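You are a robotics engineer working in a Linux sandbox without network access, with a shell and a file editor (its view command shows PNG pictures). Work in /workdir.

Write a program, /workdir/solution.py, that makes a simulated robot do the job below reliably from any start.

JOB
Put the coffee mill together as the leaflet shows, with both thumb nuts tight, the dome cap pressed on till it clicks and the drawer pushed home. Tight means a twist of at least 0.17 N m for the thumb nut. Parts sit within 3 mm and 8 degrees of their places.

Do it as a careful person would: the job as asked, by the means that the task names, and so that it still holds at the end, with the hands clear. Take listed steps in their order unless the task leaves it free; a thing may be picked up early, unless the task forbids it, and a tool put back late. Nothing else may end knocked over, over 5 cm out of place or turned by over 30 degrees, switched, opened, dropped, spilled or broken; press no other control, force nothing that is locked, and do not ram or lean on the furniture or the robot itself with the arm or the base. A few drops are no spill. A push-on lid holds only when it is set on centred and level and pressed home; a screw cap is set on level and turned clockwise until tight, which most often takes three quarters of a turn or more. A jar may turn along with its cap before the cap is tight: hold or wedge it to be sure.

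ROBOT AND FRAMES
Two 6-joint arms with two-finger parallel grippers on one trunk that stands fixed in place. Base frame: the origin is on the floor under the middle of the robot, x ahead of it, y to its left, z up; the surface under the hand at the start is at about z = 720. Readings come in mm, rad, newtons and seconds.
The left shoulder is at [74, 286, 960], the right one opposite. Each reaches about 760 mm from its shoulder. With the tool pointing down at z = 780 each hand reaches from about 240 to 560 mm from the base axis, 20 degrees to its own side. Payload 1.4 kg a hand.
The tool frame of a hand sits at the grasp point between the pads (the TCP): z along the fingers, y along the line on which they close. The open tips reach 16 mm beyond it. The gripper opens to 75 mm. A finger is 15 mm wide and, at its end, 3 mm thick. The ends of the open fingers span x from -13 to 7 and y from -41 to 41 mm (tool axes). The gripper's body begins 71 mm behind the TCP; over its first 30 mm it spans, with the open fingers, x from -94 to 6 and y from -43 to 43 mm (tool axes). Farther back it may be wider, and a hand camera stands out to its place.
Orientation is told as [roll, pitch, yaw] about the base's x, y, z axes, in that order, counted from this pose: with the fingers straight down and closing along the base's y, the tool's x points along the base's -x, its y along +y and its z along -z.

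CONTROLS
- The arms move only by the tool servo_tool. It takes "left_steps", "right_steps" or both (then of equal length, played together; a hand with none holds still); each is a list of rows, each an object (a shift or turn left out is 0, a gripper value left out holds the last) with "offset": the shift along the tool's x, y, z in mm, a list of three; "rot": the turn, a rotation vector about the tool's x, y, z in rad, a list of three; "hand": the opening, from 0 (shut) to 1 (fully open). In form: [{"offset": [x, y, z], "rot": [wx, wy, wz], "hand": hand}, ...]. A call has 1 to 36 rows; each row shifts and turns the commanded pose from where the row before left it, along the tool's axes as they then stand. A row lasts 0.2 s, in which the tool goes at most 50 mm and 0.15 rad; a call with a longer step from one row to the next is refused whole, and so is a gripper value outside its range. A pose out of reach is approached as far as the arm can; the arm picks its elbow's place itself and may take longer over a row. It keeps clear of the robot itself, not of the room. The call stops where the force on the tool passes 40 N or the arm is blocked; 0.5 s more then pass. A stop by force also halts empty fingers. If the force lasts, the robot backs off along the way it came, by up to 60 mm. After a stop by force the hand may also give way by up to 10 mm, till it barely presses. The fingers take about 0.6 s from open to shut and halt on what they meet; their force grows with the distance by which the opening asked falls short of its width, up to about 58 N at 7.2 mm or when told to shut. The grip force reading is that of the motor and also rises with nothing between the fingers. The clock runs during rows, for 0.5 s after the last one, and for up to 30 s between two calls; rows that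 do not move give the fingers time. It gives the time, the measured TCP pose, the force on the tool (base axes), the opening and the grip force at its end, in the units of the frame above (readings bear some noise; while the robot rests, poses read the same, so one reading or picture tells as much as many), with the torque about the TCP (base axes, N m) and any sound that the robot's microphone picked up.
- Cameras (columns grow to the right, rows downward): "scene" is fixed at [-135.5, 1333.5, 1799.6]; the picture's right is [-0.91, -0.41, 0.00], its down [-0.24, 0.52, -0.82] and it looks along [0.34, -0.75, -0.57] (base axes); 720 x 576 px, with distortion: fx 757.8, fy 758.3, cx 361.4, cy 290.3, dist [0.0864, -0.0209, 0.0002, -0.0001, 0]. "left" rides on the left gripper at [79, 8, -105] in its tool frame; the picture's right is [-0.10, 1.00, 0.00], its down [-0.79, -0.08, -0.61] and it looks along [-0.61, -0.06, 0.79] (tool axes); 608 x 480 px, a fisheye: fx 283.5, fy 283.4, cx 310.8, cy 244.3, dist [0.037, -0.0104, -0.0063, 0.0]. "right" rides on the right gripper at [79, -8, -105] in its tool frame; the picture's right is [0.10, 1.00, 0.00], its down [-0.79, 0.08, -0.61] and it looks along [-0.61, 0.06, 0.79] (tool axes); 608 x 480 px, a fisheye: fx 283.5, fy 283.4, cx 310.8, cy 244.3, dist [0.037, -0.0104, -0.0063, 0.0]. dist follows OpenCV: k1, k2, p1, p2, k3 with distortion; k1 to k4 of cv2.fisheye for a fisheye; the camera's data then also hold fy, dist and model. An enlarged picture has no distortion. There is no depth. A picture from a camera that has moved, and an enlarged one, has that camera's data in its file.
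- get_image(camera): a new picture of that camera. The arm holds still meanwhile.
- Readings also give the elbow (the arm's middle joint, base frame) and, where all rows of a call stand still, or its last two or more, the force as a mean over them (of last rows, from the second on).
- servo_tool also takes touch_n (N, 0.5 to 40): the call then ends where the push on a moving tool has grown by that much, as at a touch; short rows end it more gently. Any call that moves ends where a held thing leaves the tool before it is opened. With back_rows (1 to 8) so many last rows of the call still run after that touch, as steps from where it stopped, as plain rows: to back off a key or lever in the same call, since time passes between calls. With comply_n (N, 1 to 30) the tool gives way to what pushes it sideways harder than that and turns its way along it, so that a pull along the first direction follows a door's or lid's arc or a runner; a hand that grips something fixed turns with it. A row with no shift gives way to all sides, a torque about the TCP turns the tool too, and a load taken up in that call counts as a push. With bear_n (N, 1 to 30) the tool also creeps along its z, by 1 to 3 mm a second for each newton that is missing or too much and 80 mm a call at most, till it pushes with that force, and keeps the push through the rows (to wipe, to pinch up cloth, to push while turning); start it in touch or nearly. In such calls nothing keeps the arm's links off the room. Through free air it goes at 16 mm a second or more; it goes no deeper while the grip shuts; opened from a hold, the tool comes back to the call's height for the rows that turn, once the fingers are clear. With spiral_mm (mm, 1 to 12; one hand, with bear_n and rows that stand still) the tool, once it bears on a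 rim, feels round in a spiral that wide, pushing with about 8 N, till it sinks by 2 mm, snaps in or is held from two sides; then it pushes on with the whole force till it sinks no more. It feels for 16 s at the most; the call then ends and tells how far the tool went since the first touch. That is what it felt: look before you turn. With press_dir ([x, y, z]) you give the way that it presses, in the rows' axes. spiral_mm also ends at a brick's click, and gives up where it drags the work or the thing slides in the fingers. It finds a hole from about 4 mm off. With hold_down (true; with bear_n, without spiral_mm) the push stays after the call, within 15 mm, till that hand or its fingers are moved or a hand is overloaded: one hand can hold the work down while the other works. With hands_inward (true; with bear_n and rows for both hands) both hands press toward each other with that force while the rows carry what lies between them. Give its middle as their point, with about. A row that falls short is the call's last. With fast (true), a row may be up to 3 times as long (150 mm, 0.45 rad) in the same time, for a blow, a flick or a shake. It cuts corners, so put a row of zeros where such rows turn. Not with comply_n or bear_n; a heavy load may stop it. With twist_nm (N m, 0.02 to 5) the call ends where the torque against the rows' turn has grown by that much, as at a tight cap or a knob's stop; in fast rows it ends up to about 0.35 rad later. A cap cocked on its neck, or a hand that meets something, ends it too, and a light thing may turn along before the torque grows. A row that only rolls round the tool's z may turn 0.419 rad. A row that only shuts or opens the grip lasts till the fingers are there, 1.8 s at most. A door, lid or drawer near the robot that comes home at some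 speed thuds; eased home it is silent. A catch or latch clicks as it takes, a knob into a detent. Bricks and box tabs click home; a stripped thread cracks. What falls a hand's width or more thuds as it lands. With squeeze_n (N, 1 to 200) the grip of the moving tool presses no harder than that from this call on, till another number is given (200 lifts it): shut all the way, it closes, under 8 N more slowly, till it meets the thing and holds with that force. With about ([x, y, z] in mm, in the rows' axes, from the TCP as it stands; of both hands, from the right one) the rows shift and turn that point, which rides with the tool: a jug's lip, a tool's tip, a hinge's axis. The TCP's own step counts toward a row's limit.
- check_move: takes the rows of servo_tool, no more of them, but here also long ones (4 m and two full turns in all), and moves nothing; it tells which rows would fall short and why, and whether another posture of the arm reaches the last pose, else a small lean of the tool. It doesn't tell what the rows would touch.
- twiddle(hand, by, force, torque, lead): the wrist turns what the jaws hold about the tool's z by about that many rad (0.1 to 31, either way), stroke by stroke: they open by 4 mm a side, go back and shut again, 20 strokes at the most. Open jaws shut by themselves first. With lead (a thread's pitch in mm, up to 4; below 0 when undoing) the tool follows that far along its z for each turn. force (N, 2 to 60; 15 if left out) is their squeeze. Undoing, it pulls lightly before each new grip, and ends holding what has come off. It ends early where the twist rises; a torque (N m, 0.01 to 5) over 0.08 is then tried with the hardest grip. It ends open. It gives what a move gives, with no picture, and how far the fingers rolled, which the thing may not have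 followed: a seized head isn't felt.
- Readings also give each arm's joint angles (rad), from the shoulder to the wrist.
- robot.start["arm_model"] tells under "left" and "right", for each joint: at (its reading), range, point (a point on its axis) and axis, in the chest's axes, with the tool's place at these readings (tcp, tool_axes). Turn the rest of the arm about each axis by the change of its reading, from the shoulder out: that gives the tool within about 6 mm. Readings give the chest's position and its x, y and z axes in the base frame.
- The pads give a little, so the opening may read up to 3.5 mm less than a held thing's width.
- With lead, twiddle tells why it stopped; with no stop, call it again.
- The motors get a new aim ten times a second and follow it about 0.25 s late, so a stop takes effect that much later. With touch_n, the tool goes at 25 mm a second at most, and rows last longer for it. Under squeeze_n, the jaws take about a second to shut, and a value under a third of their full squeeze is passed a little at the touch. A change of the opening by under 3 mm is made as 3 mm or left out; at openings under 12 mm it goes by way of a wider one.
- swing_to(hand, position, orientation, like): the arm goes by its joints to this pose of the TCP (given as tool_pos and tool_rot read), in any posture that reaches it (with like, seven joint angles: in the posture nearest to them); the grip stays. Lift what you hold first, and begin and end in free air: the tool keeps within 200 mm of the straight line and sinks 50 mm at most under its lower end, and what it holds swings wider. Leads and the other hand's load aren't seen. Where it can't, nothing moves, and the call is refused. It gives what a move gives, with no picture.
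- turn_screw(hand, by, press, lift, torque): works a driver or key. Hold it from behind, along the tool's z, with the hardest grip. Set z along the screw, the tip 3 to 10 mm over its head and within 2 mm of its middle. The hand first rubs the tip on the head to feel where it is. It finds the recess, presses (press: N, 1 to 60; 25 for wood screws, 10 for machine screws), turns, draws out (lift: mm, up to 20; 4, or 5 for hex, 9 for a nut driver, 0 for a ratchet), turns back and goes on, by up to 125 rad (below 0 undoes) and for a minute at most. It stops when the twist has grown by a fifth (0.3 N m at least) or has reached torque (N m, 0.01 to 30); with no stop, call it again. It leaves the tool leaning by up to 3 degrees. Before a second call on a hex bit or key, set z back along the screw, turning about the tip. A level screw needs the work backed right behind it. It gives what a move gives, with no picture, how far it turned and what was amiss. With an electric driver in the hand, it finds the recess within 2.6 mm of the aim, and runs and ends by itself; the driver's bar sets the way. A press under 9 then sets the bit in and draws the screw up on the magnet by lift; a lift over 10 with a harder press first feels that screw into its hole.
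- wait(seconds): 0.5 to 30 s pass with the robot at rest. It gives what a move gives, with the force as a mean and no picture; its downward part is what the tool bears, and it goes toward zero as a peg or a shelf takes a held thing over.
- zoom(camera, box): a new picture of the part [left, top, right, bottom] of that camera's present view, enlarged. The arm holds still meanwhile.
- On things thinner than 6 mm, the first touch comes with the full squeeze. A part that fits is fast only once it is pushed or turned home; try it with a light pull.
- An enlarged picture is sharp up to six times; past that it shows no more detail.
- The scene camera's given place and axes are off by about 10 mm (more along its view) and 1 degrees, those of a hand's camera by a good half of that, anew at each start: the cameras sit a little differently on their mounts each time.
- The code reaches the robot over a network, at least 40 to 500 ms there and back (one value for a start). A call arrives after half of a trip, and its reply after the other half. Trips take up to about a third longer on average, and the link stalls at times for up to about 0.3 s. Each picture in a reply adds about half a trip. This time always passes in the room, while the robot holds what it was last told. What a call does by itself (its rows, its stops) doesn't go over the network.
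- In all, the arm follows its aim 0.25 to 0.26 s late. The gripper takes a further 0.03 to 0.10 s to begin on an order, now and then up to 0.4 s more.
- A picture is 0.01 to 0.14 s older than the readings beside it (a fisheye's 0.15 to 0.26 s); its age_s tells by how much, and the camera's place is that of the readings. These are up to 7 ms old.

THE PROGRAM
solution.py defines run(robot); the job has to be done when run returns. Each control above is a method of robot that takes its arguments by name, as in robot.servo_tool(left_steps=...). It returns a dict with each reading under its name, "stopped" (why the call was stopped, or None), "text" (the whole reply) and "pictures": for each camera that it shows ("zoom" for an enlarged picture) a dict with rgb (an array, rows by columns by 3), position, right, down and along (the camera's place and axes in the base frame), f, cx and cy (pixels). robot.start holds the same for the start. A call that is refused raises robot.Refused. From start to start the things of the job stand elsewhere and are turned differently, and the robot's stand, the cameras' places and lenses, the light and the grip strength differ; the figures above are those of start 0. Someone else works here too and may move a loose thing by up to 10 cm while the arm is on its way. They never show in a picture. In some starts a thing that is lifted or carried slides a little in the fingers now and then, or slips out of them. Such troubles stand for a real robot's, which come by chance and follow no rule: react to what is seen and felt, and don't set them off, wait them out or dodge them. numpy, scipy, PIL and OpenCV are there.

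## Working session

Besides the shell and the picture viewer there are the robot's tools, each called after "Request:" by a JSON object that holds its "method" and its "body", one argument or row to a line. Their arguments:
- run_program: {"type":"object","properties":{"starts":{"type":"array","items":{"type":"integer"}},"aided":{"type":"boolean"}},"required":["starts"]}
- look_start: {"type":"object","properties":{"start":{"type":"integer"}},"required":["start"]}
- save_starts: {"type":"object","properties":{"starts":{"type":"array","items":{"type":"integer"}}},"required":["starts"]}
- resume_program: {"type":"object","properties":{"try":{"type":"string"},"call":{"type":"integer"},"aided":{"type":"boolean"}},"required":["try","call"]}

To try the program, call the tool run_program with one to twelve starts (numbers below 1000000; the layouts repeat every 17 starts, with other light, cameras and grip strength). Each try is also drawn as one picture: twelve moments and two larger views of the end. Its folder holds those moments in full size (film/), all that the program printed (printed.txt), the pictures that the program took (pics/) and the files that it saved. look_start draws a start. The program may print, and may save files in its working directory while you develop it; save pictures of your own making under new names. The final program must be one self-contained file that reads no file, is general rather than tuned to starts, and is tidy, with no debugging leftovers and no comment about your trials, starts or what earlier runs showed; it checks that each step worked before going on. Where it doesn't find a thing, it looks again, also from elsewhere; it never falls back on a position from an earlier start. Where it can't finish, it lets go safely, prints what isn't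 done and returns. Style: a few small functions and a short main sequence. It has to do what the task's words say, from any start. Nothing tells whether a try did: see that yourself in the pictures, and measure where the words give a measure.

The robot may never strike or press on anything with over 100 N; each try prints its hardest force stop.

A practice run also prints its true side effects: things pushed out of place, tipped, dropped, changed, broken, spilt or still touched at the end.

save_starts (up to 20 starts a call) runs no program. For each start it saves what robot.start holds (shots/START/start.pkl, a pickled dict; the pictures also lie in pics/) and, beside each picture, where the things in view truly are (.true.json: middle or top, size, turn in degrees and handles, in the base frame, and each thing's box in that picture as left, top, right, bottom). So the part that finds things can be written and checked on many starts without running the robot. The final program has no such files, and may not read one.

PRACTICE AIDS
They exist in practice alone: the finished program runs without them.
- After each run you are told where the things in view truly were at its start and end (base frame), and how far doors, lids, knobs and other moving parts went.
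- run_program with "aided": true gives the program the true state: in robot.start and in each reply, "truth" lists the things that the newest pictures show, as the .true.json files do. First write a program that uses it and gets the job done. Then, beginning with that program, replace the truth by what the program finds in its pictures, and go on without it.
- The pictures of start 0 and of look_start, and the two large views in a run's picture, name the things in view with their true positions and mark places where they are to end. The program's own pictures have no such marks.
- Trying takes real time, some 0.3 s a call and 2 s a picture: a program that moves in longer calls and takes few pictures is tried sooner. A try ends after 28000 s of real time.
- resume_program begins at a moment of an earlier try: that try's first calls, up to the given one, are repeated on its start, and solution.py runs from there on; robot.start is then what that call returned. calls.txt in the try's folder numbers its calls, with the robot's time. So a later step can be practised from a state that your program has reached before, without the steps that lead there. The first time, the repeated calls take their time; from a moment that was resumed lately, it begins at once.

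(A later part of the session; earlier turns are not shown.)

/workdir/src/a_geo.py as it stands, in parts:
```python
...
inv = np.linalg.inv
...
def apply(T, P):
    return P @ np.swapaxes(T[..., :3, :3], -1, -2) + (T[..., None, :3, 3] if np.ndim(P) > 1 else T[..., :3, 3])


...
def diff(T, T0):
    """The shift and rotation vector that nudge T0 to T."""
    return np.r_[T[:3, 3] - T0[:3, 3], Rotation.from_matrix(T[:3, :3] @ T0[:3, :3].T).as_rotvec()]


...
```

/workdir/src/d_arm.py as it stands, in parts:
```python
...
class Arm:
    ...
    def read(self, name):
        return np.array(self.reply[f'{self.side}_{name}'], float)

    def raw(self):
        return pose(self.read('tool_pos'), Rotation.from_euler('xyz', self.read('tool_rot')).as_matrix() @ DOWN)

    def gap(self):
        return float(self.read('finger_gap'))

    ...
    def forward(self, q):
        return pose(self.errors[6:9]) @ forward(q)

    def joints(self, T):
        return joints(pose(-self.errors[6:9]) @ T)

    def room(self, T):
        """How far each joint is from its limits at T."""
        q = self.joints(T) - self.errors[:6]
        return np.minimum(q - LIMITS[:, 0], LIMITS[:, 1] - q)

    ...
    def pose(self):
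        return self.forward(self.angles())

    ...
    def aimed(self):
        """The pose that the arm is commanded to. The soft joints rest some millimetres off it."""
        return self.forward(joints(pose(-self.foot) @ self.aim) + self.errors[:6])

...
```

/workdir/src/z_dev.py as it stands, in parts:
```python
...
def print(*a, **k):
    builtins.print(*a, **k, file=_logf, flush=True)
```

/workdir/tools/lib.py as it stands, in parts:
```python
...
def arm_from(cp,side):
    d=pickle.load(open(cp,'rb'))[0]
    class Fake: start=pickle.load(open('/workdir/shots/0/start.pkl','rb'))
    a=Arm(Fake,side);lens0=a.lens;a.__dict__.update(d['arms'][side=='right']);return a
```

```bash
cd /workdir; cat src/f_parts.py src/g_work.py src/z_dev.py old/x6.py /tmp/m.py; cat tools/lib.py tools/mk.sh tools/gam.py
```

```text
# ---------------------------------------------------------------- the parts

def pad_spots(tilt, height):
    """Places on the pads for the middle of a band of that height: by how low the fingertips come, or fixed."""
    tip = np.interp(tilt, [-.5, 0, .5, .85], [-5, .5, 3.5, 6.5])
    drop = max((6.5 - tip) * np.sin(tilt), (-5.4 - tip) * np.sin(tilt))
    up = np.array([-np.sin(tilt), 0, -np.cos(tilt)])
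    return [[tip, 0, 16] + (height / 2 - drop - level) * up for level in (-6, -2, 1.5, 3.5)] + [(-1, 0, 12), (-3, 0, 8)]


def hold(centre, height, width, headings=circle(24), flaw=0.):
    """Grasps (tool poses in the part's frame) on an upright band of a part, with their widths and flaws."""
    tilts = np.radians(np.arange(-132, 133, 6))
    spots = np.array([pad_spots(tilt, height) for tilt in tilts])
    G = (tool(centre, np.reshape(headings, (-1, 1, 1)), tilts[:, None]) @ pose(-spots)).reshape(-1, 4, 4)
    x, _, z = np.moveaxis(apply(inv(G), centre + np.outer(np.linspace(-.5, .5, 7) * height, Z)), -1, 0)
    inside = np.minimum.reduce([6.5 - x, 16 - z, .76 * (x + 5.4) + .65 * (15.2 - z)])
    cover = np.clip(inside / 3 + .2, 0, 1).mean(1)
    good = cover > .3
    return G[good], np.full(good.sum(), width), flaw + 5 * (1 - cover[good])


class Part:
    """A loose part: its shape, the ways to hold it, and the poses in which it sits in the mill."""

    def __init__(self, name, solids, holds, seat, halts, turns=24, fall=0):
        self.name, self.halts, self.fall = name, halts, fall
        self.points = surface(solids, 1.5)
        self.middle = (self.points.min(0) + self.points.max(0)) / 2
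        self.radius = length(self.points - self.middle).max()
        self.shape = Shape(solids, np.clip(self.radius / 25, 1, 3))
        alone = Terrain(np.full(CELLS, -1e3), self.points)
        free = np.concatenate([np.isfinite(alone.crowding(G, hand_points(w[0] + SLACK)[0], 0)) for G, w, _ in holds])
        self.grasps, self.widths, self.flaws = (np.concatenate(column)[free] for column in zip(*holds))
        self.seats = seat @ spin(Z, circle(turns))
        self.pose, self.mounted = None, False

    def centre(self, T=None):
        return apply(self.pose if T is None else T, self.middle)

    def way_in(self, seats):
        """The part's poses at the start and at the end of its way into the seats."""
        return lifted(seats, self.halts[0]), lifted(seats, self.fall)


class Drawer(Part):
    def way_in(self, seats):
        return pose([-116, 0, 30]) @ seats, pose([-74, 0, 0]) @ seats


def make_parts():
    drawer = [frame([(0, 0, .4), (46.1, 42.2, .4), (46.1, 42.2, 37.2), (42.5, 38.6, 37.2), (42.5, 38.6, 4.3), (0, 0, 4.3)], (46.1, 0, 0)),
              box(-7, 0, -48, 48, 0, 43.4),
              lathe([(3.9, 0), (3.9, 7), (8.8, 9), (8.8, 16.3), (7.2, 19.3), (0, 19.3)], pose([-7, 0, 23.8]) @ FRONT, 20)]
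    burr = [frame([(11, 11, 0), (22, 22, 0), (22, 22, 17.7), (21.9, 21.9, 17.7)]),
            lathe([(21.5, 17.7), (21.1, 17.7), (21.1, 28.1), (16.5, 28.1), (16.5, 0)])]
    spindle = [lathe([(0, 0), (14.3, 0), (14.3, 6.6), (6.5, 24), (4.8, 24), (4.8, 62.2), (0, 62.2)]),
               box(-3.3, 3.3, -3.3, 3.3, 62.2, 81.7), lathe([(2.9, 81.7), (2.9, 87.5), (2.4, 89), (1.5, 90), (0, 90)], sides=20)]
    hopper = [box(-65, 65, -65, 65, 0, 2.3), lathe([(21.9, 2.3), (31.5, 22.7), (40, 39.8), (36.8, 39.8), (19.4, 2.3)]),
              tube(5.6, 11, 34, 52.8), *[lathe([(4.2, 2.35), (4.1, 2.35), (4.1, 0)], pose(s), 20) for s in STUDS]]
    nut = [lathe([(3.3, 0), (8, 0), (8, 3.7), (12.3, 3.7), (12.3, 14), (3.3, 14), (3.3, 0)])]
    collar = [lathe([(5, 0), (16, 0), (16, 9), (5, 9), (5, 0)], sides=48, lobes=12, depth=.05)]
    crank = [frame([(4, 4, 0), (8.9, 8.9, 0), (8.9, 8.9, 10.8), (4, 4, 10.8), (4, 4, 0)]), box(8.9, 80, -5.7, 5.7, 0, 4),
             lathe([(5.2, 4), (5.8, 11), (9.6, 15), (12, 18.4), (11.7, 26.7), (9.6, 29.5), (5.4, 31.5), (0, 31.8)], pose(73 * X), 20)]
    cap = [lathe([(0, 0), (8, 0), (8, 11), (6.7, 13.5), (5, 15.8), (0, 16.5)])]
    two, four = circle(2), circle(4)
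    return [
        Drawer('drawer', drawer, [hold((22, y, 29), 14, 3.6, two) for y in (-40.4, 40.4)]
               + [hold((-3.5, 0, 37), 12, 7, two + np.pi / 2)], pose([-52.4, 0, -66.8]), [], turns=1),
        Part('bush', [tube(3.6, 8, 0, 10)], [hold((0, 0, 5), 10, 16)], pose(-17.4 * Z), [24], fall=7),
        Part('burr', burr, [hold((0, 0, 23), 10, 42), hold((0, 0, 12), 11, 44, four, 1)], pose(-17.4 * Z), [24], turns=4, fall=2),
        Part('spindle', spindle, [hold((0, 0, 48), 16, 9.6), hold((0, 0, 72), 16, 7, four)], pose(-7.4 * Z), [23], turns=4),
        Part('hopper', hopper, [hold((0, 0, 47), 11, 22)], pose(), [90, 54, 22], turns=2),
        *[Part('nut', nut, [hold((0, 0, 9), 10, 24.5)], pose(stud + 2.3 * Z), [20]) for stud in STUDS],
        Part('collar', collar, [hold((0, 0, 4.5), 9, 32)], pose(53 * Z), [34], turns=12),
        Part('crank', crank, [hold((0, 0, 6), 10, 18, two), hold((0, 0, 8), 6, 18, two + np.pi / 2, 1)],
             pose(62 * Z) @ spin(Z, -np.pi / 2), [25], turns=1),
        Part('cap', cap, [hold((0, 0, 6.5), 9, 16)], pose(73 * Z), [14])]


# ---------------------------------------------------------------- the bench and what is on it

class Workshop:
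    """The two arms and what is known of the bench."""

    def __init__(self, robot):
        self.left, self.right = Arm(robot, 'left'), Arm(robot, 'right')
        self.parts = make_parts()
        self.heights = ground(cell_places())
        self.case, self.mill = np.eye(4), Shape(CASE, 3, least=100)

    def part(self, name):
        return next(p for p in self.parts if p.name == name)

    def terrain(self, without=None):
        things = [apply(p.pose, p.points) for p in self.parts if p.pose is not None and p is not without]
        stand = cell_places()[..., 0] < self.right.errors[6] + 105
        return Terrain(np.where(stand, 95, self.heights), np.concatenate([apply(self.case, CASE_POINTS), *things]))

    def covers(self, arm, without=None):
        """The things that may hide others."""
        return [arm.body(), *((p.shape, p.pose) for p in self.parts if p.pose is not None and p is not without)]

    def travel(self, arm, T, gap=None, part=None):
        """Moves the hand to T, over whatever is in the way. The part is the one that it holds."""
        load = np.zeros((0, 3)) if part is None else apply(part.in_hand, part.points[::1 + len(part.points) // 300])
        up, across, down = route(arm, self.terrain(part), T, max(arm.gap(), gap or 0), load)
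        arm.settle(up[-1], 6)
        if arm.play(paced(across, arm.aimed()) + paced(down, across[-1]) * (len(down) > 1), gap):
            raise Trouble('the hand was stopped on its way')

    def see_mill(self, arm, held=None):
        """Looks where the case stands now."""
        view = arm.look()
        others = [arm.body(), *((p.shape, p.pose) for p in self.parts if p.pose is not None and not p.mounted and p is not held)]
        if held:
            others.append((held.shape, arm.pose() @ held.in_hand))
        T, score = fit(view, self.mill, [self.case], (5, 5, 2, .01, .01, .04), others)
        n = show(view, [(self.mill, T)], others, 'mill'); print(f' d{n} mill score {score:.2f}', diff(T, np.eye(4)) * DEG)
        if score < .5:
            raise Trouble('the case is not where it was')
        self.case = T
        for part in self.parts:
            if part.mounted:
                part.pose = T @ part.seat

    def mark_mounted(self, part):
        part.mounted, part.seat = True, inv(self.case) @ part.pose
        self.mill = Shape(self.mill.solids + [apply(part.seat, g) for g in part.shape.solids], 3, least=100)


# ================================================================ DEV ONLY
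import pickle, time, os
np.set_printoptions(precision=2, suppress=True, linewidth=170)
DEG = np.array([1, 1, 1, 57.3, 57.3, 57.3])
DEV = dict(calls=0, n=0, log=[], truth={}, t0=time.process_time())
_call = Arm.call
def call(self, name, **k):
    r = _call(self, name, **k); DEV['calls'] += 1; DEV['t'] = r.get('t')
    for t in r.get('truth', []):
        if 'yaw' in t: DEV['truth'].setdefault(t['name'], []).append(t)
    extra = {a: b for a, b in k.items() if not a.endswith('_steps') and a != 'press_dir'}
    if name not in ('get_image', 'zoom') and (r['stopped'] or extra or any(w in r['text'] for w in ('sound', 'hear', 'micro'))):
        txt = ' | '.join(l for l in r['text'].split('\n') if l and not l.startswith(('left_', 'right_', 'chest', 't:', 'truth', 'stops so')) and 'joints allow' not in l and 'allow a turn' not in l)
        print(f"   #{DEV['calls']} {name} {({a: (np.round(b,2).tolist() if isinstance(b,list) else b) for a,b in extra.items()})} F{self.read('wrist_force')} M{self.read('wrist_torque')} gap {self.gap()} :: {txt[:260]}")
    return r
Arm.call = call
def draw(view, items, others=()):
    im = np.ascontiguousarray(view.rgb.copy())
    for shape, T in items:
        for u in view.contour(shape, T, others)[2]:
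            cv2.circle(im, tuple(np.round(u * 16).astype(int)), 14, (0, 255, 0), -1, cv2.LINE_AA, 4)
    return im
def show(view, items, others=(), tag=''):
    DEV['n'] += 1
    cv2.imwrite(f"d{DEV['n']:03d}_{tag.replace(' ','_')}.jpg", draw(view, items, others)[..., ::-1])
    if items: pickle.dump(dict(tag=tag, view=slim(view), T=items[0][1], others=[([g.astype(np.float32) for g in s.solids], T) for s, T in others]), open(f"o{DEV['n']:03d}_{tag.replace(' ','_')}.pkl", 'wb'))
    return DEV['n']
def slim(view):
    return dict(png=cv2.imencode('.png', view.rgb)[1], place=view.place, f=view.focus, cx=view.centre[0], cy=view.centre[1], dist=view.fisheye, model='fisheye' if view.fisheye is not None else None)
import builtins
_logf = open('log.txt', 'w')
def print(*a, **k):
    builtins.print(*a, **k, file=_logf, flush=True)
def yaw_of(T): return np.arctan2(T[1,0],T[0,0])
def park(shop,arm): shop.travel(arm,tool([-220,arm.sign*400,220],arm.sign*.2,.3))
def calibrate(shop):
    L,R=shop.left,shop.right
    for arm in(L,R): park(shop,arm)
    for arm in(R,L):
        s=arm.sign
        for k,(p,yaw,tilt) in enumerate((([-200,200,190],-.3,.2),([-150,130,120],-1.0,0.),([-170,20,100],.3,.1),([-60,200,130],-1.2,.3),([-30,20,70],-.5,.7))):
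            T=drawn_in(arm,tool(np.array(p)*[1,s,1],yaw*s,tilt));shop.travel(arm,T)
            if k==0: print('cam',arm.calibrate_camera(),arm.lens[:3,3])
            print(arm.find_bench(),end=' ')
        print(arm.errors[:6]*57,arm.errors[6:9],arm.errors[9:]*57)
        if arm is R: park(shop,arm)
def from_truth(shop):
    tr=DEV['truth'];case=np.array([*tr['coffee mill case'][0]['centre'][:2],805.])
    for p in shop.parts:
        ts={tuple(t['centre']):t for n,l in tr.items() if n.split()[-1]==p.name for t in l};ts=sorted(ts.values(),key=lambda t:t['centre'])
        t=ts[-1 if p.name=='nut' and p.seats[0,0,3]>0 else 0];y=np.radians(t['yaw']+(0 if p.name=='crank' else 90));p.guesses=[]
        for tl in [np.zeros(3)] if t['tilt']<2 else [np.radians(t['tilt'])*np.array([np.cos(a),np.sin(a),0]) for a in circle(12)]:
            for dy in ([0] if p.name!='collar' else [0,.13,.26,.39]):
                R=turn(tl)@turn([0,0,y+dy]);p.guesses.append(pose(t['centre']-case-R@p.middle,R))
        p.pose=p.guesses[0]
def see(shop,arm,part,guesses,sigma,tag):
    v=arm.look(part.centre(guesses[0]),part.radius+12);others=[*shop.covers(arm,part),(Shape(CASE,50),shop.case)]
    T,s=fit(v,part.shape,guesses,sigma,others,count=4000*min(4,len(guesses)))
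    n=show(v,[(part.shape,T)],others,part.name+' '+tag);print(f' d{n} {part.name} {tag} score {s:.2f}',(inv(shop.case)@T)[:3,3],'lean',round(lean(T)*57,1),'yaw',round(yaw_of(inv(shop.case)@T)*57.3,1),'moved',diff(T,guesses[0])*DEG)
    return T,s
def see_held(shop,arm,part,tag):
    P=arm.pose();v=arm.look(part.centre(P@part.in_hand),part.radius+12).moved(inv(P));others=[(s,inv(P)@T) for s,T in[*shop.covers(arm,part),(Shape(CASE,50),shop.case)]]
    T,s=fit(v,part.shape,[part.in_hand],(2,1,2,.02,.06,.02),others)
    n=show(v,[(part.shape,T)],others,part.name+' '+tag);print(f' d{n} held {part.name} {tag} score {s:.2f} moved',diff(T,part.in_hand)*DEG,'world',(arm.pose()@T)[:3,3],round(lean(arm.pose()@T)*57,1))
    part.in_hand=T;return s
def pick(shop,arm,part):
    c=part.centre();az=np.arctan2(*(c-arm.errors[6:9])[1::-1])
    if len(part.guesses)>1:
        shop.travel(arm,drawn_in(arm,tool(c+(60+part.radius)*Z,az,.3)),OPEN)
        part.pose,s=see(shop,arm,part,part.guesses,(5,5,4,.06,.06,.06),'first')
    t=time.process_time();terrain=shop.terrain(part)
    cost=picking_effort(arm,terrain,part,part.pose)
    i=np.argsort(cost)[:600];i=i[np.isfinite(cost[i])]
    total=cost[i,None]+(4*(np.pi-lean(part.grasps[i]))**2*(part.name=='drawer'))[:,None]+seating_effort(arm,terrain,part,part.grasps[i],part.widths[i],shop.case)
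    a,k=np.unravel_index(total.argmin(),total.shape);G,w=part.grasps[i[a]],part.widths[i[a]];part.seat=part.seats[k]
    print('plan',part.name,len(i),'cost',cost[i[a]],part.flaws[i[a]],total.min(),'G',G[:3,3],'tilt',np.degrees(np.arccos(-G[2,2])).round(),'w',w,'yaw',np.degrees(yaw_of(part.pose@G@pose(R=DOWN))).round(),np.degrees(yaw_of(part.seat@G@pose(R=DOWN))).round(),'t',round(time.process_time()-t,1))
    if not np.isfinite(total.min()): raise Trouble('no grasp')
    shop.travel(arm,lifted(part.pose@G,30),w+SLACK+4)
    def keep(T,old):
        return T if len(part.seats)<24 else T@spin(Z,-yaw_of(inv(old)@T))
    T,s=see(shop,arm,part,[part.pose],(4,4,3,.03,.03,.05),'hover');part.pose=keep(T,part.pose)
    arm.settle(lifted(part.pose@G,22),2.5);arm.settle(part.pose@G,1.2)
    for k in range(3):
        T,s=see(shop,arm,part,[part.pose],(2,2,1.5,.02,.02,.03),'at');part.pose=keep(T,part.pose)
        e=diff(arm.pose(),part.pose@G);print('   off',e*DEG)
        if length(e[:3])<2:break
        arm.settle(part.pose@G,1.2)
    part.in_hand=inv(arm.pose())@part.pose;part.width=w
    arm.grip(0);print('   gap',arm.gap(),arm.read('finger_force'))
    arm.settle(lifted(arm.pose(),30),6);see_held(shop,arm,part,'lifted')
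def align(shop,arm,part,offset,within=.8,extra=np.eye(4)):
    for k in range(4):
        shop.see_mill(arm,part)
        if k==0: see_held(shop,arm,part,'above')
        goal=shop.case@pose(offset)@part.seat@extra
        e=diff(arm.pose()@part.in_hand,goal);print('   align',e*DEG)
        if length(e[:2])<within and abs(e[2])<2.5: break
        arm.settle(goal@inv(part.in_hand),within*.8)
def where(shop,arm,part): return diff(arm.pose()@part.in_hand,shop.case@part.seat)*DEG
def feel(shop,arm,part,force=8,**k):
    arm.bear(force,**k);print('   at',where(shop,arm,part))
def release(shop,arm,part,rise=25):
    part.pose=arm.pose()@part.in_hand
    arm.grip(part.width+LOOSE);print('   opened',where(shop,arm,part));arm.settle(lifted(arm.pose(),rise),5);shop.see_mill(arm)
    part.pose,s=see(shop,arm,part,[part.pose],(3,3,4,.05,.05,.05),'released')
def carry(shop,arm,part,offset):
    shop.travel(arm,shop.case@pose(offset)@part.seat@inv(part.in_hand),part=part)
def checkpoint(shop,name):
    for a in(shop.left,shop.right): a.reply={k:v for k,v in a.reply.items() if k!='pictures'}
    pickle.dump((pack(shop),DEV['calls']),open(f'cp_{name}.pkl','wb'));print('CHECKPOINT',name,DEV['calls'])
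def pack(shop):
    return dict(case=shop.case,heights=shop.heights,arms=[{k:v for k,v in a.__dict__.items() if k not in('robot','fisheye')} for a in(shop.left,shop.right)],parts=[{k:v for k,v in p.__dict__.items() if k in('pose','mounted','in_hand','seat','width','guesses')} for p in shop.parts])
def restore(robot,path):
    d,DEV['calls']=pickle.load(open(path,'rb'));st=robot.start
    class Fake: start=pickle.load(open('/workdir/shots/0/start.pkl','rb'))
    shop=Workshop(Fake);shop.heights=d['heights'];shop.case=d['case']
    for a,v in zip((shop.left,shop.right),d['arms']): a.__dict__.update(v);a.robot=robot
    for p,v in zip(shop.parts,d['parts']):
        p.__dict__.update(v)
        if p.mounted: shop.mark_mounted(p)
    return shop

def at(shop,part,offset): return shop.case@pose(offset)@part.seat@inv(part.in_hand)
def drawer_in(shop):
    arm,part=shop.left,shop.parts[0]
    pick(shop,arm,part);carry(shop,arm,part,[-116,0,25]);shop.see_mill(arm,part);see_held(shop,arm,part,'above')
    def extra(yaw,pitch): return pose([92,0,0])@spin(Z,yaw)@spin(Y,pitch)@pose([-92,0,0])
    p=lambda x,y,z,yaw: shop.case@pose([x,y,z])@part.seat@extra(yaw,.04)@inv(part.in_hand)
    rear=lambda:diff(inv(shop.case)@arm.pose()@part.in_hand@pose(92*X),part.seat@pose(92*X))*DEG
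    w=.11
    arm.settle(p(-120,3,5,w),1.5);arm.go(p(-104,3,4,w));align(shop,arm,part,[-104,3,3],1.2,extra(w,.04));checkpoint(shop,'drawer')
    for x,y,yaw in((-104,3,w),(-96,3,w),(-90,3,w),(-90,-3,w),(-82,-2,w*.5),(-74,-1,0),(-66,0,0),(-62,0,0)):
        T=p(x,y,0,yaw);ok=0
        for k in range(3):
            e=diff(T,arm.pose());aim=nudge(arm.aimed(),e*[1,1,0,1,1,1]*(.7 if k else 1));aim[2,3]=T[2,3]-6
            if k and length(e[:2])<1.5:break
            arm.go(aim,step=5)
        print('   x',x,y,k,rear(),arm.read('wrist_force'))
    shop.see_mill(arm,part);print('    ->',rear())
    arm.relax();release(shop,arm,part,45)
    R=tool([0,0,0],-.2,.8);knob=np.array([-21.,0,23.8])
    grip=lambda T: pose(apply(T,knob))@R@pose([-1,0,-10])
    shop.travel(arm,lifted(grip(part.pose),30),32)
    part.pose,s=see(shop,arm,part,[part.pose],(3,3,3,.03,.03,.03),'knob')
    arm.settle(grip(part.pose),1.5);checkpoint(shop,'push')
    arm.grip(14);part.in_hand=inv(arm.pose())@part.pose
    for x in(*np.arange(where(shop,arm,part)[0]+6,-6,10),-2,2,4):
        ok=arm.settle(grip(shop.case@pose([x,0,0])@part.seat),1.6,3);print('   push',round(x),ok,where(shop,arm,part),arm.read('wrist_force'))
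        if x>-3:
            shop.see_mill(arm,part);part.pose,s=see(shop,arm,part,[shop.case@pose([min(x,0),0,0])@part.seat],(4,2,2,.02,.05,.03),'pushed')
    arm.relax();arm.grip(32);arm.go(pose([-30,0,10])@arm.pose());arm.settle(lifted(arm.pose(),40),5)
    shop.see_mill(arm,part);part.pose,s=see(shop,arm,part,[shop.case@part.seat],(4,2,2,.02,.05,.03),'home');shop.mark_mounted(part)
def lower(shop,arm,part,goal,twist=0):
    height=lambda:where(shop,arm,part)[2]
    radial=unit((shop.case[:3,3]-arm.errors[6:9])*[1,1,0]);side=np.cross(Z,radial);r=0
    while True:
        h=height();z=max(h-18,goal-10 if goal==0 else goal-4);T=at(shop,part,z*Z)
        if r: arm.go(*[pose(r*(np.sin(a)*radial+2*(np.cos(a))*side))@turned(T,twist*r*np.sin(2*a),shop.case[:3,3]) for a in circle(8)],T,step=5)
        else: arm.go(T,step=4)
        print('   lower r',r,where(shop,arm,part),arm.read('wrist_force'))
        if height()<goal+2.5: return True
        r=0 if h-height()>6 else r+1
        if r>3: return False
def simple(shop,arm,part,twist=0):
    pick(shop,arm,part);carry(shop,arm,part,(part.halts[0]+8)*Z);insert(shop,arm,part,twist)
def insert(shop,arm,part,twist=0):
    for k,h in enumerate(part.halts):
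        if k: lower(shop,arm,part,h)
        align(shop,arm,part,h*Z,3 if h>80 else .8)
    checkpoint(shop,part.name)
    ok=lower(shop,arm,part,0,twist)
    arm.relax();print('   relaxed',ok,where(shop,arm,part));see_held(shop,arm,part,'in')
    release(shop,arm,part);shop.mark_mounted(part)
def run(robot):
    shop=Workshop(robot);calibrate(shop);from_truth(shop);checkpoint(shop,'cal')
    try: drawer_in(shop)
    except Trouble as e: print('TROUBLE',e)
    park(shop,shop.left)
    for part in shop.parts[1:4]: simple(shop,shop.right,part,.02*(part.name=='burr'))
    park(shop,shop.right);checkpoint(shop,'prehopper')
    simple(shop,shop.left,shop.parts[4],.012)
    park(shop,shop.left);checkpoint(shop,'end')
import glob,json,pickle,sys,os,time
for f in sorted(glob.glob('/workdir/src/[a-y]_*.py')): exec(open(f).read())
np.set_printoptions(precision=2,suppress=True,linewidth=170)
DEG=np.array([1,1,1,57.3,57.3,57.3])
def load_pic(png):
    d=json.load(open(png[:-4]+'.json'));d['rgb']=cv2.imread(png)[...,::-1].copy();return d
def unslim(d): return View(dict(d,rgb=cv2.imdecode(d['png'],1)),d['place'])
def draw(view, items, others=(),gamma=1):
    im = (255*(view.rgb/255.)**gamma).astype(np.uint8).copy()
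    for shape, T in items:
        for u in view.contour(shape, T, others)[2]:
            cv2.circle(im, tuple(np.round(u * 16).astype(int)), 12, (0, 255, 0), -1, cv2.LINE_AA, 4)
    return im
def sheet(ims,out,cols,w,flip=True):
    ims=[cv2.resize(i[::-1,::-1] if flip else i,(w,int(w*i.shape[0]/i.shape[1])),interpolation=cv2.INTER_AREA if w<i.shape[1] else cv2.INTER_CUBIC) for i in ims]
    h=max(i.shape[0] for i in ims);S=np.zeros((h*-(-len(ims)//cols),w*cols,3),np.uint8)
    for k,i in enumerate(ims): S[k//cols*h:k//cols*h+i.shape[0],k%cols*w:k%cols*w+w]=i
    cv2.imwrite(out,S[...,::-1])
def arm_from(cp,side):
    d=pickle.load(open(cp,'rb'))[0]
    class Fake: start=pickle.load(open('/workdir/shots/0/start.pkl','rb'))
    a=Arm(Fake,side);lens0=a.lens;a.__dict__.update(d['arms'][side=='right']);return a
#!/bin/bash
cd /workdir; cat "$@" > solution.py
import sys,cv2,numpy as np
# gam.py OUT gamma cols width file[:x0,y0,x1,y1] ...  (rotated upright, brightened)
out,g,cols,w=sys.argv[1],float(sys.argv[2]),int(sys.argv[3]),int(sys.argv[4]);ims=[]
for a in sys.argv[5:]:
    f,_,b=a.partition(':');im=cv2.imread(f)
    if b: x0,y0,x1,y1=map(int,b.split(','));im=im[y0:y1,x0:x1]
    im=(255*(im/255.)**g).astype(np.uint8)[::-1,::-1];im=cv2.resize(im,(w,int(w*im.shape[0]/im.shape[1])),interpolation=cv2.INTER_CUBIC);ims.append(im)
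h=max(i.shape[0] for i in ims);S=np.zeros((h*-(-len(ims)//cols),w*cols,3),np.uint8)
for k,i in enumerate(ims): S[k//cols*h:k//cols*h+i.shape[0],k%cols*w:k%cols*w+w]=i
cv2.imwrite(out,S)
```

```bash
cd /workdir; grep -n "push\|drawer\|hopper\|CHECK" runs/015_start7/log.txt | cut -c1-200 | head -70; ls runs/015_start5 | grep -v "^o0"| tr '\n' ' '; python tools/gam.py v/a.png 0.7 3 520 runs/015_start5/d012* runs/015_start5/d013* runs/015_start5/d014* runs/015_start5/d015* runs/015_start5/d020* runs/015_start5/d021*
```

```text
5:CHECKPOINT cal 31
6:plan drawer 136 cost 0.028465916772580466 0.0 0.7587703687337347 G [18.24 40.4  33.26] tilt 24.0 w 3.6 yaw 36.0 0.0 t 0.0
7: d1 drawer hover score 0.75 [-81.57 326.51 -74.43] lean 1.0 yaw 36.6 moved [-2.91  5.87 -1.73  1.03 -0.11  0.57]
8: d2 drawer at score 0.76 [-82.04 325.89 -74.13] lean 1.2 yaw 36.1 moved [-0.48 -0.62  0.3   0.11 -0.17 -0.44]
11: d3 held drawer lifted score 0.77 moved [-0.02  0.52  0.04  0.04  0.32 -0.39] world [-86.3  325.7  -49.34] 1.1
13: d5 held drawer above score 0.82 moved [ 0.06  0.17 -0.31 -0.3  -0.02 -0.12] world [-169.77    0.77  -40.76] 0.6
15: d7 held drawer above score 0.79 moved [-0.03 -0.11  0.13  0.11  0.02 -0.06] world [-157.53   -5.25  -57.66] 2.1
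23:CHECKPOINT drawer 56
36: d13 drawer released score 0.79 [-116.19   -1.33  -70.82] lean 6.5 yaw 0.4 moved [ 1.01 -0.11 -6.47 -0.17 -8.37 -0.15]
37: d14 drawer knob score 0.78 [-117.43   -2.49  -68.55] lean 7.2 yaw 0.3 moved [-1.25 -1.16  2.26 -0.37 -0.72 -0.12]
38:CHECKPOINT push 81
39:   push -59 False [-64.83  -2.27  -1.97  -0.25  -6.24  -0.84] [-10.5   4.   13.1]
40:   push -49 False [-65.22  -2.14  -2.93   0.36  -4.75  -1.67] [-14.8   6.1  16.1]
41:   push -39 False [-65.71  -1.18  -3.97   1.36  -3.08  -2.65] [-17.8   6.5  21.1]
42:   push -29 False [-66.03  -0.59  -4.46   2.13  -1.34  -3.34] [-20.8   7.   23.2]
43:   push -19 False [-65.73   0.36  -5.1    2.66   0.21  -4.22] [-24.1   8.2  25.7]
61:CHECKPOINT bush 123
87:CHECKPOINT burr 167
109:CHECKPOINT spindle 204
120:CHECKPOINT prehopper 217
121:plan hopper 600 cost 0.880309970504525 0.0 3.187524360100353 G [-7.58  0.   50.94] tilt 42.0 w 22 yaw 0.0 0.0 t 0.1
122: d48 hopper hover score 0.89 [-75.58 166.   -74.21] lean 0.1 yaw 0.5 moved [-1.51  0.9   1.09  0.07  0.03  0.38]
123: d49 hopper at score 0.84 [-76.27 165.03 -74.42] lean 0.0 yaw 0.4 moved [-0.69 -0.96 -0.22 -0.1  -0.06 -0.04]
125: d50 hopper at score 0.84 [-76.34 165.04 -74.33] lean 0.0 yaw 0.5 moved [-0.07  0.    0.1   0.02 -0.02  0.02]
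127: d51 hopper at score 0.84 [-76.31 164.96 -74.44] lean 0.1 yaw 0.4 moved [ 0.03 -0.07 -0.11 -0.02  0.11 -0.02]
130: d52 held hopper lifted score 0.73 moved [-0.66 -6.9   0.2   2.45 -1.03 -0.47] world [-82.23 161.17 -66.23] 2.1
132: d54 held hopper above score 0.82 moved [ 0.85 -2.79 -0.09  0.45 -0.8   0.48] world [-6.99 -1.21 84.38] 0.6
calls.txt cp_burr.pkl cp_bush.pkl cp_cal.pkl cp_drawer.pkl cp_prehopper.pkl cp_push.pkl cp_spindle.pkl d001_drawer_hover.jpg d002_drawer_at.jpg d003_drawer_lifted.jpg d004_mill.jpg d005_drawer_above.jpg d006_mill.jpg d007_drawer_above.jpg d008_mill.jpg d009_mill.jpg d010_mill.jpg d011_mill.jpg d012_drawer_released.jpg d013_drawer_knob.jpg d014_mill.jpg d015_drawer_pushed.jpg d016_mill.jpg d017_drawer_pushed.jpg d018_mill.jpg d019_drawer_pushed.jpg d020_mill.jpg d021_drawer_home.jpg d022_bush_hover.jpg d023_bush_at.jpg d024_bush_lifted.jpg d025_mill.jpg d026_bush_above.jpg d027_mill.jpg d028_bush_in.jpg d029_mill.jpg d030_bush_released.jpg d031_burr_hover.jpg d032_burr_at.jpg d033_burr_at.jpg d034_burr_at.jpg d035_burr_lifted.jpg d036_mill.jpg d037_burr_above.jpg d038_mill.jpg d039_mill.jpg d040_burr_in.jpg d041_mill.jpg d042_burr_released.jpg d043_spindle_hover.jpg d044_spindle_at.jpg d045_spindle_lifted.jpg d046_mill.jpg d047_spindle_above.jpg d048_mill.jpg d049_mill.jpg d050_mill.jpg d051_spindle_in.jpg d052_mill.jpg d053_spindle_released.jpg d054_hopper_hover.jpg d055_hopper_at.jpg d056_hopper_lifted.jpg d057_mill.jpg d058_hopper_above.jpg d059_mill.jpg d060_mill.jpg d061_mill.jpg d062_mill.jpg d063_hopper_above.jpg d064_mill.jpg d065_mill.jpg d066_mill.jpg d067_mill.jpg film film.png log.txt pics printed.txt solution.py 
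```

View /workdir/v/a.png

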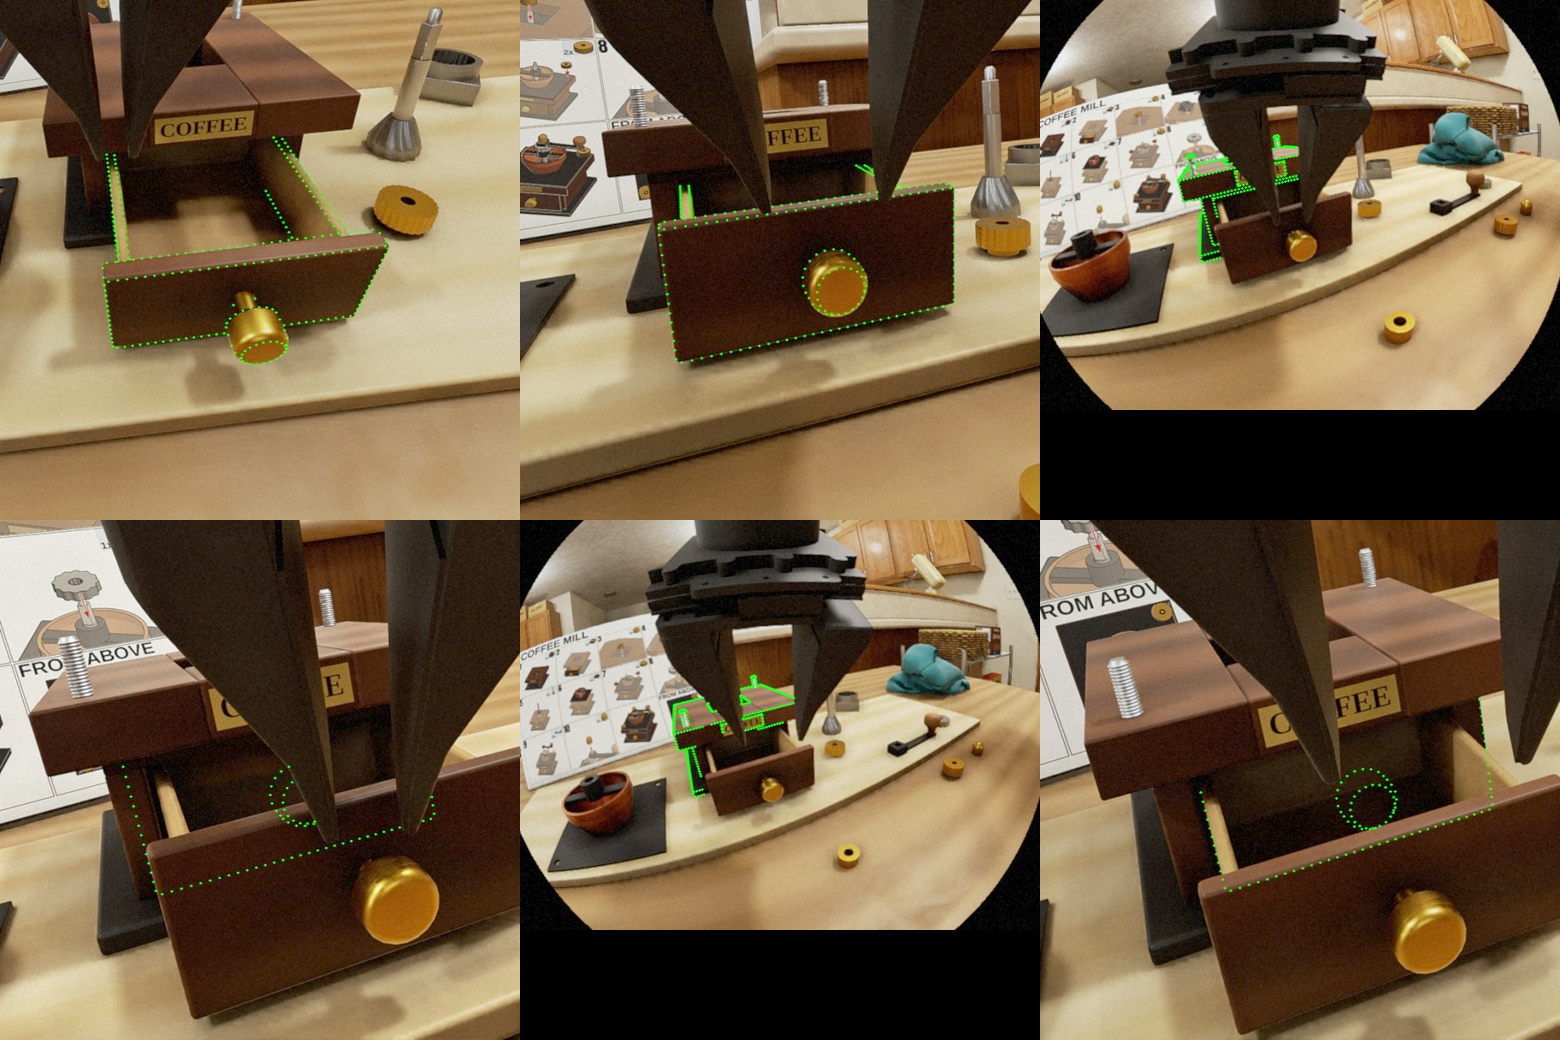

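```bash
cd /workdir; sed -n 74,90p runs/015_start5/calls.txt | cut -c1-220; cat > /tmp/t.py <<'E'
exec(open('/workdir/tools/lib.py').read())
for r in ('5','7'):
    cp=f'runs/015_start{r}/cp_push.pkl'
    a=arm_from(cp,'left');d=pickle.load(open(cp,'rb'))[0]
    D=d['parts'][0]['pose']
    print((inv(D)@a.pose()), (inv(D)@a.aimed())[:3,3], a.gap(), a.read('wrist_force'), a.room(a.pose()))
    print(apply(inv(D)@a.pose(),np.array([[6.5,0,15.2],[-5.4,0,15.2],[-29,0,-12.3],[-77,0,-62.6]])))
E
python /tmp/t.py
```

```text
74 112.1 s servo_tool
75 112.5 s get_image
76 114.0 s servo_tool
77 115.2 s servo_tool
78 117.0 s servo_tool
79 118.0 s servo_tool
80 118.3 s get_image
81 118.9 s zoom
82 122.4 s servo_tool
83 122.7 s zoom
84 124.5 s servo_tool
85 125.7 s servo_tool
86 126.7 s servo_tool
87 127.8 s servo_tool
88 128.8 s servo_tool
89 129.8 s servo_tool
90 131.0 s servo_tool
[[ -0.74   0.21   0.64 -22.25]
 [  0.15   0.98  -0.14   2.21]
 [ -0.66  -0.01  -0.75  54.77]
 [  0.     0.     0.     1.  ]] [-26.52   1.37  32.09] 31.9 [-4.7  1.5 10.4] [1.14 1.24 1.11 1.52 0.96 1.6 ]
[[-17.22   1.01  39.06]
 [ -8.47  -0.79  46.93]
 [ -8.86  -0.39  83.16]
 [ -6.    -0.4  152.63]]
[[ -0.74   0.19   0.64 -20.5 ]
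 [  0.14   0.98  -0.12  -0.21]
 [ -0.65   0.    -0.76  53.84]
 [  0.     0.     0.     1.  ]] [-26.32   1.27  32.23] 31.9 [-7.2  3.2 13.2] [1.09 1.44 0.81 1.34 0.87 1.53]
[[-15.55  -1.08  38.09]
 [ -6.71  -2.78  45.88]
 [ -6.89  -2.9   82.12]
 [ -3.62  -3.8  151.56]]
```

```bash
cd /workdir; sed -n 120,150p runs/015_start7/log.txt | cut -c1-200; python tools/gam.py v/a.png 0.7 3 520 runs/015_start7/d051* runs/015_start7/d052* runs/015_start7/d054* runs/015_start7/d055* runs/015_start5/d058* runs/015_start5/d059*
```

```text
CHECKPOINT prehopper 217
plan hopper 600 cost 0.880309970504525 0.0 3.187524360100353 G [-7.58  0.   50.94] tilt 42.0 w 22 yaw 0.0 0.0 t 0.1
 d48 hopper hover score 0.89 [-75.58 166.   -74.21] lean 0.1 yaw 0.5 moved [-1.51  0.9   1.09  0.07  0.03  0.38]
 d49 hopper at score 0.84 [-76.27 165.03 -74.42] lean 0.0 yaw 0.4 moved [-0.69 -0.96 -0.22 -0.1  -0.06 -0.04]
   off [11.13 -7.53  1.4  -1.99 -2.97  0.55]
 d50 hopper at score 0.84 [-76.34 165.04 -74.33] lean 0.0 yaw 0.5 moved [-0.07  0.    0.1   0.02 -0.02  0.02]
   off [11.21 -7.51  1.31 -2.01 -2.96  0.53]
 d51 hopper at score 0.84 [-76.31 164.96 -74.44] lean 0.1 yaw 0.4 moved [ 0.03 -0.07 -0.11 -0.02  0.11 -0.02]
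   off [11.09 -7.46  1.4  -2.   -3.06  0.55]
   gap 21.4 51.2
 d52 held hopper lifted score 0.73 moved [-0.66 -6.9   0.2   2.45 -1.03 -0.47] world [-82.23 161.17 -66.23] 2.1
 d53 mill score 0.80 [ 4.31 -0.34  2.86  0.19 -0.35  0.8 ]
 d54 held hopper above score 0.82 moved [ 0.85 -2.79 -0.09  0.45 -0.8   0.48] world [-6.99 -1.21 84.38] 0.6
   align [-10.75  -0.58  -8.47  -0.13   0.94  -1.85]
 d55 mill score 0.79 [ 4.26 -0.36  2.97  0.24 -0.42  0.78]
   align [-10.6   -0.48  -8.58  -0.18   1.01  -1.83]
 d56 mill score 0.78 [ 4.3  -0.4   3.01  0.28 -0.46  0.76]
   align [-10.58  -0.37  -8.62  -0.23   1.05  -1.8 ]
 d57 mill score 0.79 [ 4.29 -0.4   3.02  0.33 -0.48  0.78]
   align [-10.53  -0.28  -8.63  -0.28   1.08  -1.83]
   lower r 0 [-10.17   0.53  49.75  -0.38   1.19  -0.59] [-6.6  6.4 -4.2]
 d58 mill score 0.49 [ 3.21  0.78  2.26 -0.33 -0.57  0.9 ]
```

View /workdir/v/a.png

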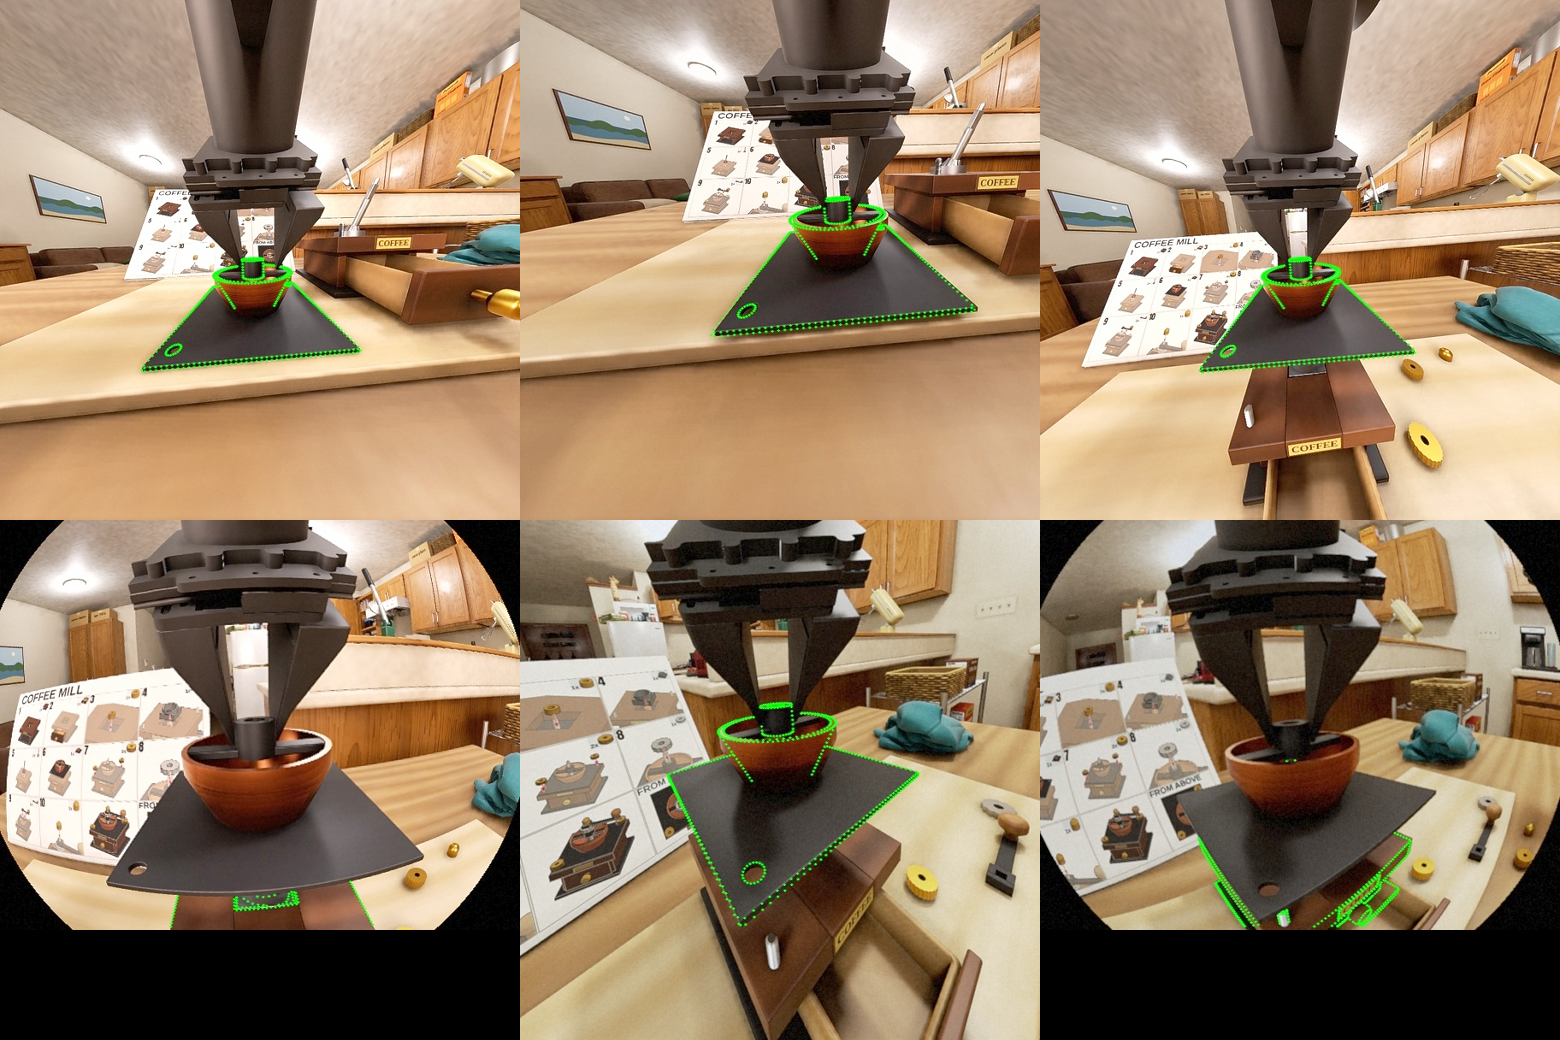

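```bash
cd /workdir; cat > /tmp/t.py <<'E'
exec(open('/workdir/tools/lib.py').read())
def jac(q):
    T=forward(q);return np.array([diff(forward(q+1e-5*d),T)/1e-5 for d in np.eye(6)])
for cp in sorted(glob.glob('runs/01[345]_*/cp_*.pkl')):
  for side in('left','right'):
    try:
        a=arm_from(cp,side)
        q=joints(pose(-a.foot)@a.raw());qa=joints(pose(-a.foot)@a.aim)
    except Exception as e: continue
    w=np.r_[a.read('wrist_force')/1000,a.read('wrist_torque')]
    tau=-jac(q)@w
    if np.abs(qa-q).max()>.02: print(cp[5:],side,(qa-q)*1000,tau)
E
python /tmp/t.py; ls runs/015_start5/pics | wc -l; python tools/gam.py v/a.png 0.6 2 700 runs/015_start5/d054* runs/015_start7/d048*
```

```text
014_start12/cp_push.pkl left [ 0.16 41.07  0.12  6.48 -9.99  2.7 ] [ 0.78  2.43  0.1  -0.19 -0.26  0.06]
014_start5/cp_push.pkl left [ 13.06  49.03  -0.17 -45.95 -31.67   9.66] [ 0.69  2.36 -0.39 -0.73 -0.42  0.17]
015_start5/cp_push.pkl left [  3.13  53.5   -3.4  -36.89 -23.05   3.74] [ 1.07  4.44  1.69  0.22 -0.27  0.08]
015_start5/cp_spindle.pkl right [ -0.37 -20.39   4.5  -19.37  -4.72  -2.55] [-0.39 -0.05  1.09  1.28 -0.14  0.04]
015_start7/cp_burr.pkl left [ -29.18   34.59 -121.44  106.8    50.91    6.74] [ 0.13  0.    0.45  0.39  0.06 -0.05]
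015_start7/cp_burr.pkl right [  5.36  -9.91 -29.08  10.49   2.26  -5.22] [ 0.56 -0.6   0.28  0.65  0.15 -0.01]
015_start7/cp_bush.pkl left [ -29.18   34.59 -121.44  106.8    50.91    6.74] [ 0.13  0.    0.45  0.39  0.06 -0.05]
015_start7/cp_prehopper.pkl left [ -29.18   34.59 -121.44  106.8    50.91    6.74] [ 0.13  0.    0.45  0.39  0.06 -0.05]
015_start7/cp_push.pkl left [ 14.93  51.17   8.99 -44.71 -53.67  -1.  ] [ 1.04  4.4   0.9  -0.04 -0.63  0.13]
015_start7/cp_spindle.pkl left [ -29.18   34.59 -121.44  106.8    50.91    6.74] [ 0.13  0.    0.45  0.39  0.06 -0.05]
015_start7/cp_spindle.pkl right [  3.28  -0.05 -20.25   1.18   3.94   0.27] [-0.14 -0.16  0.23  0.35 -0.03  0.03]
168
```

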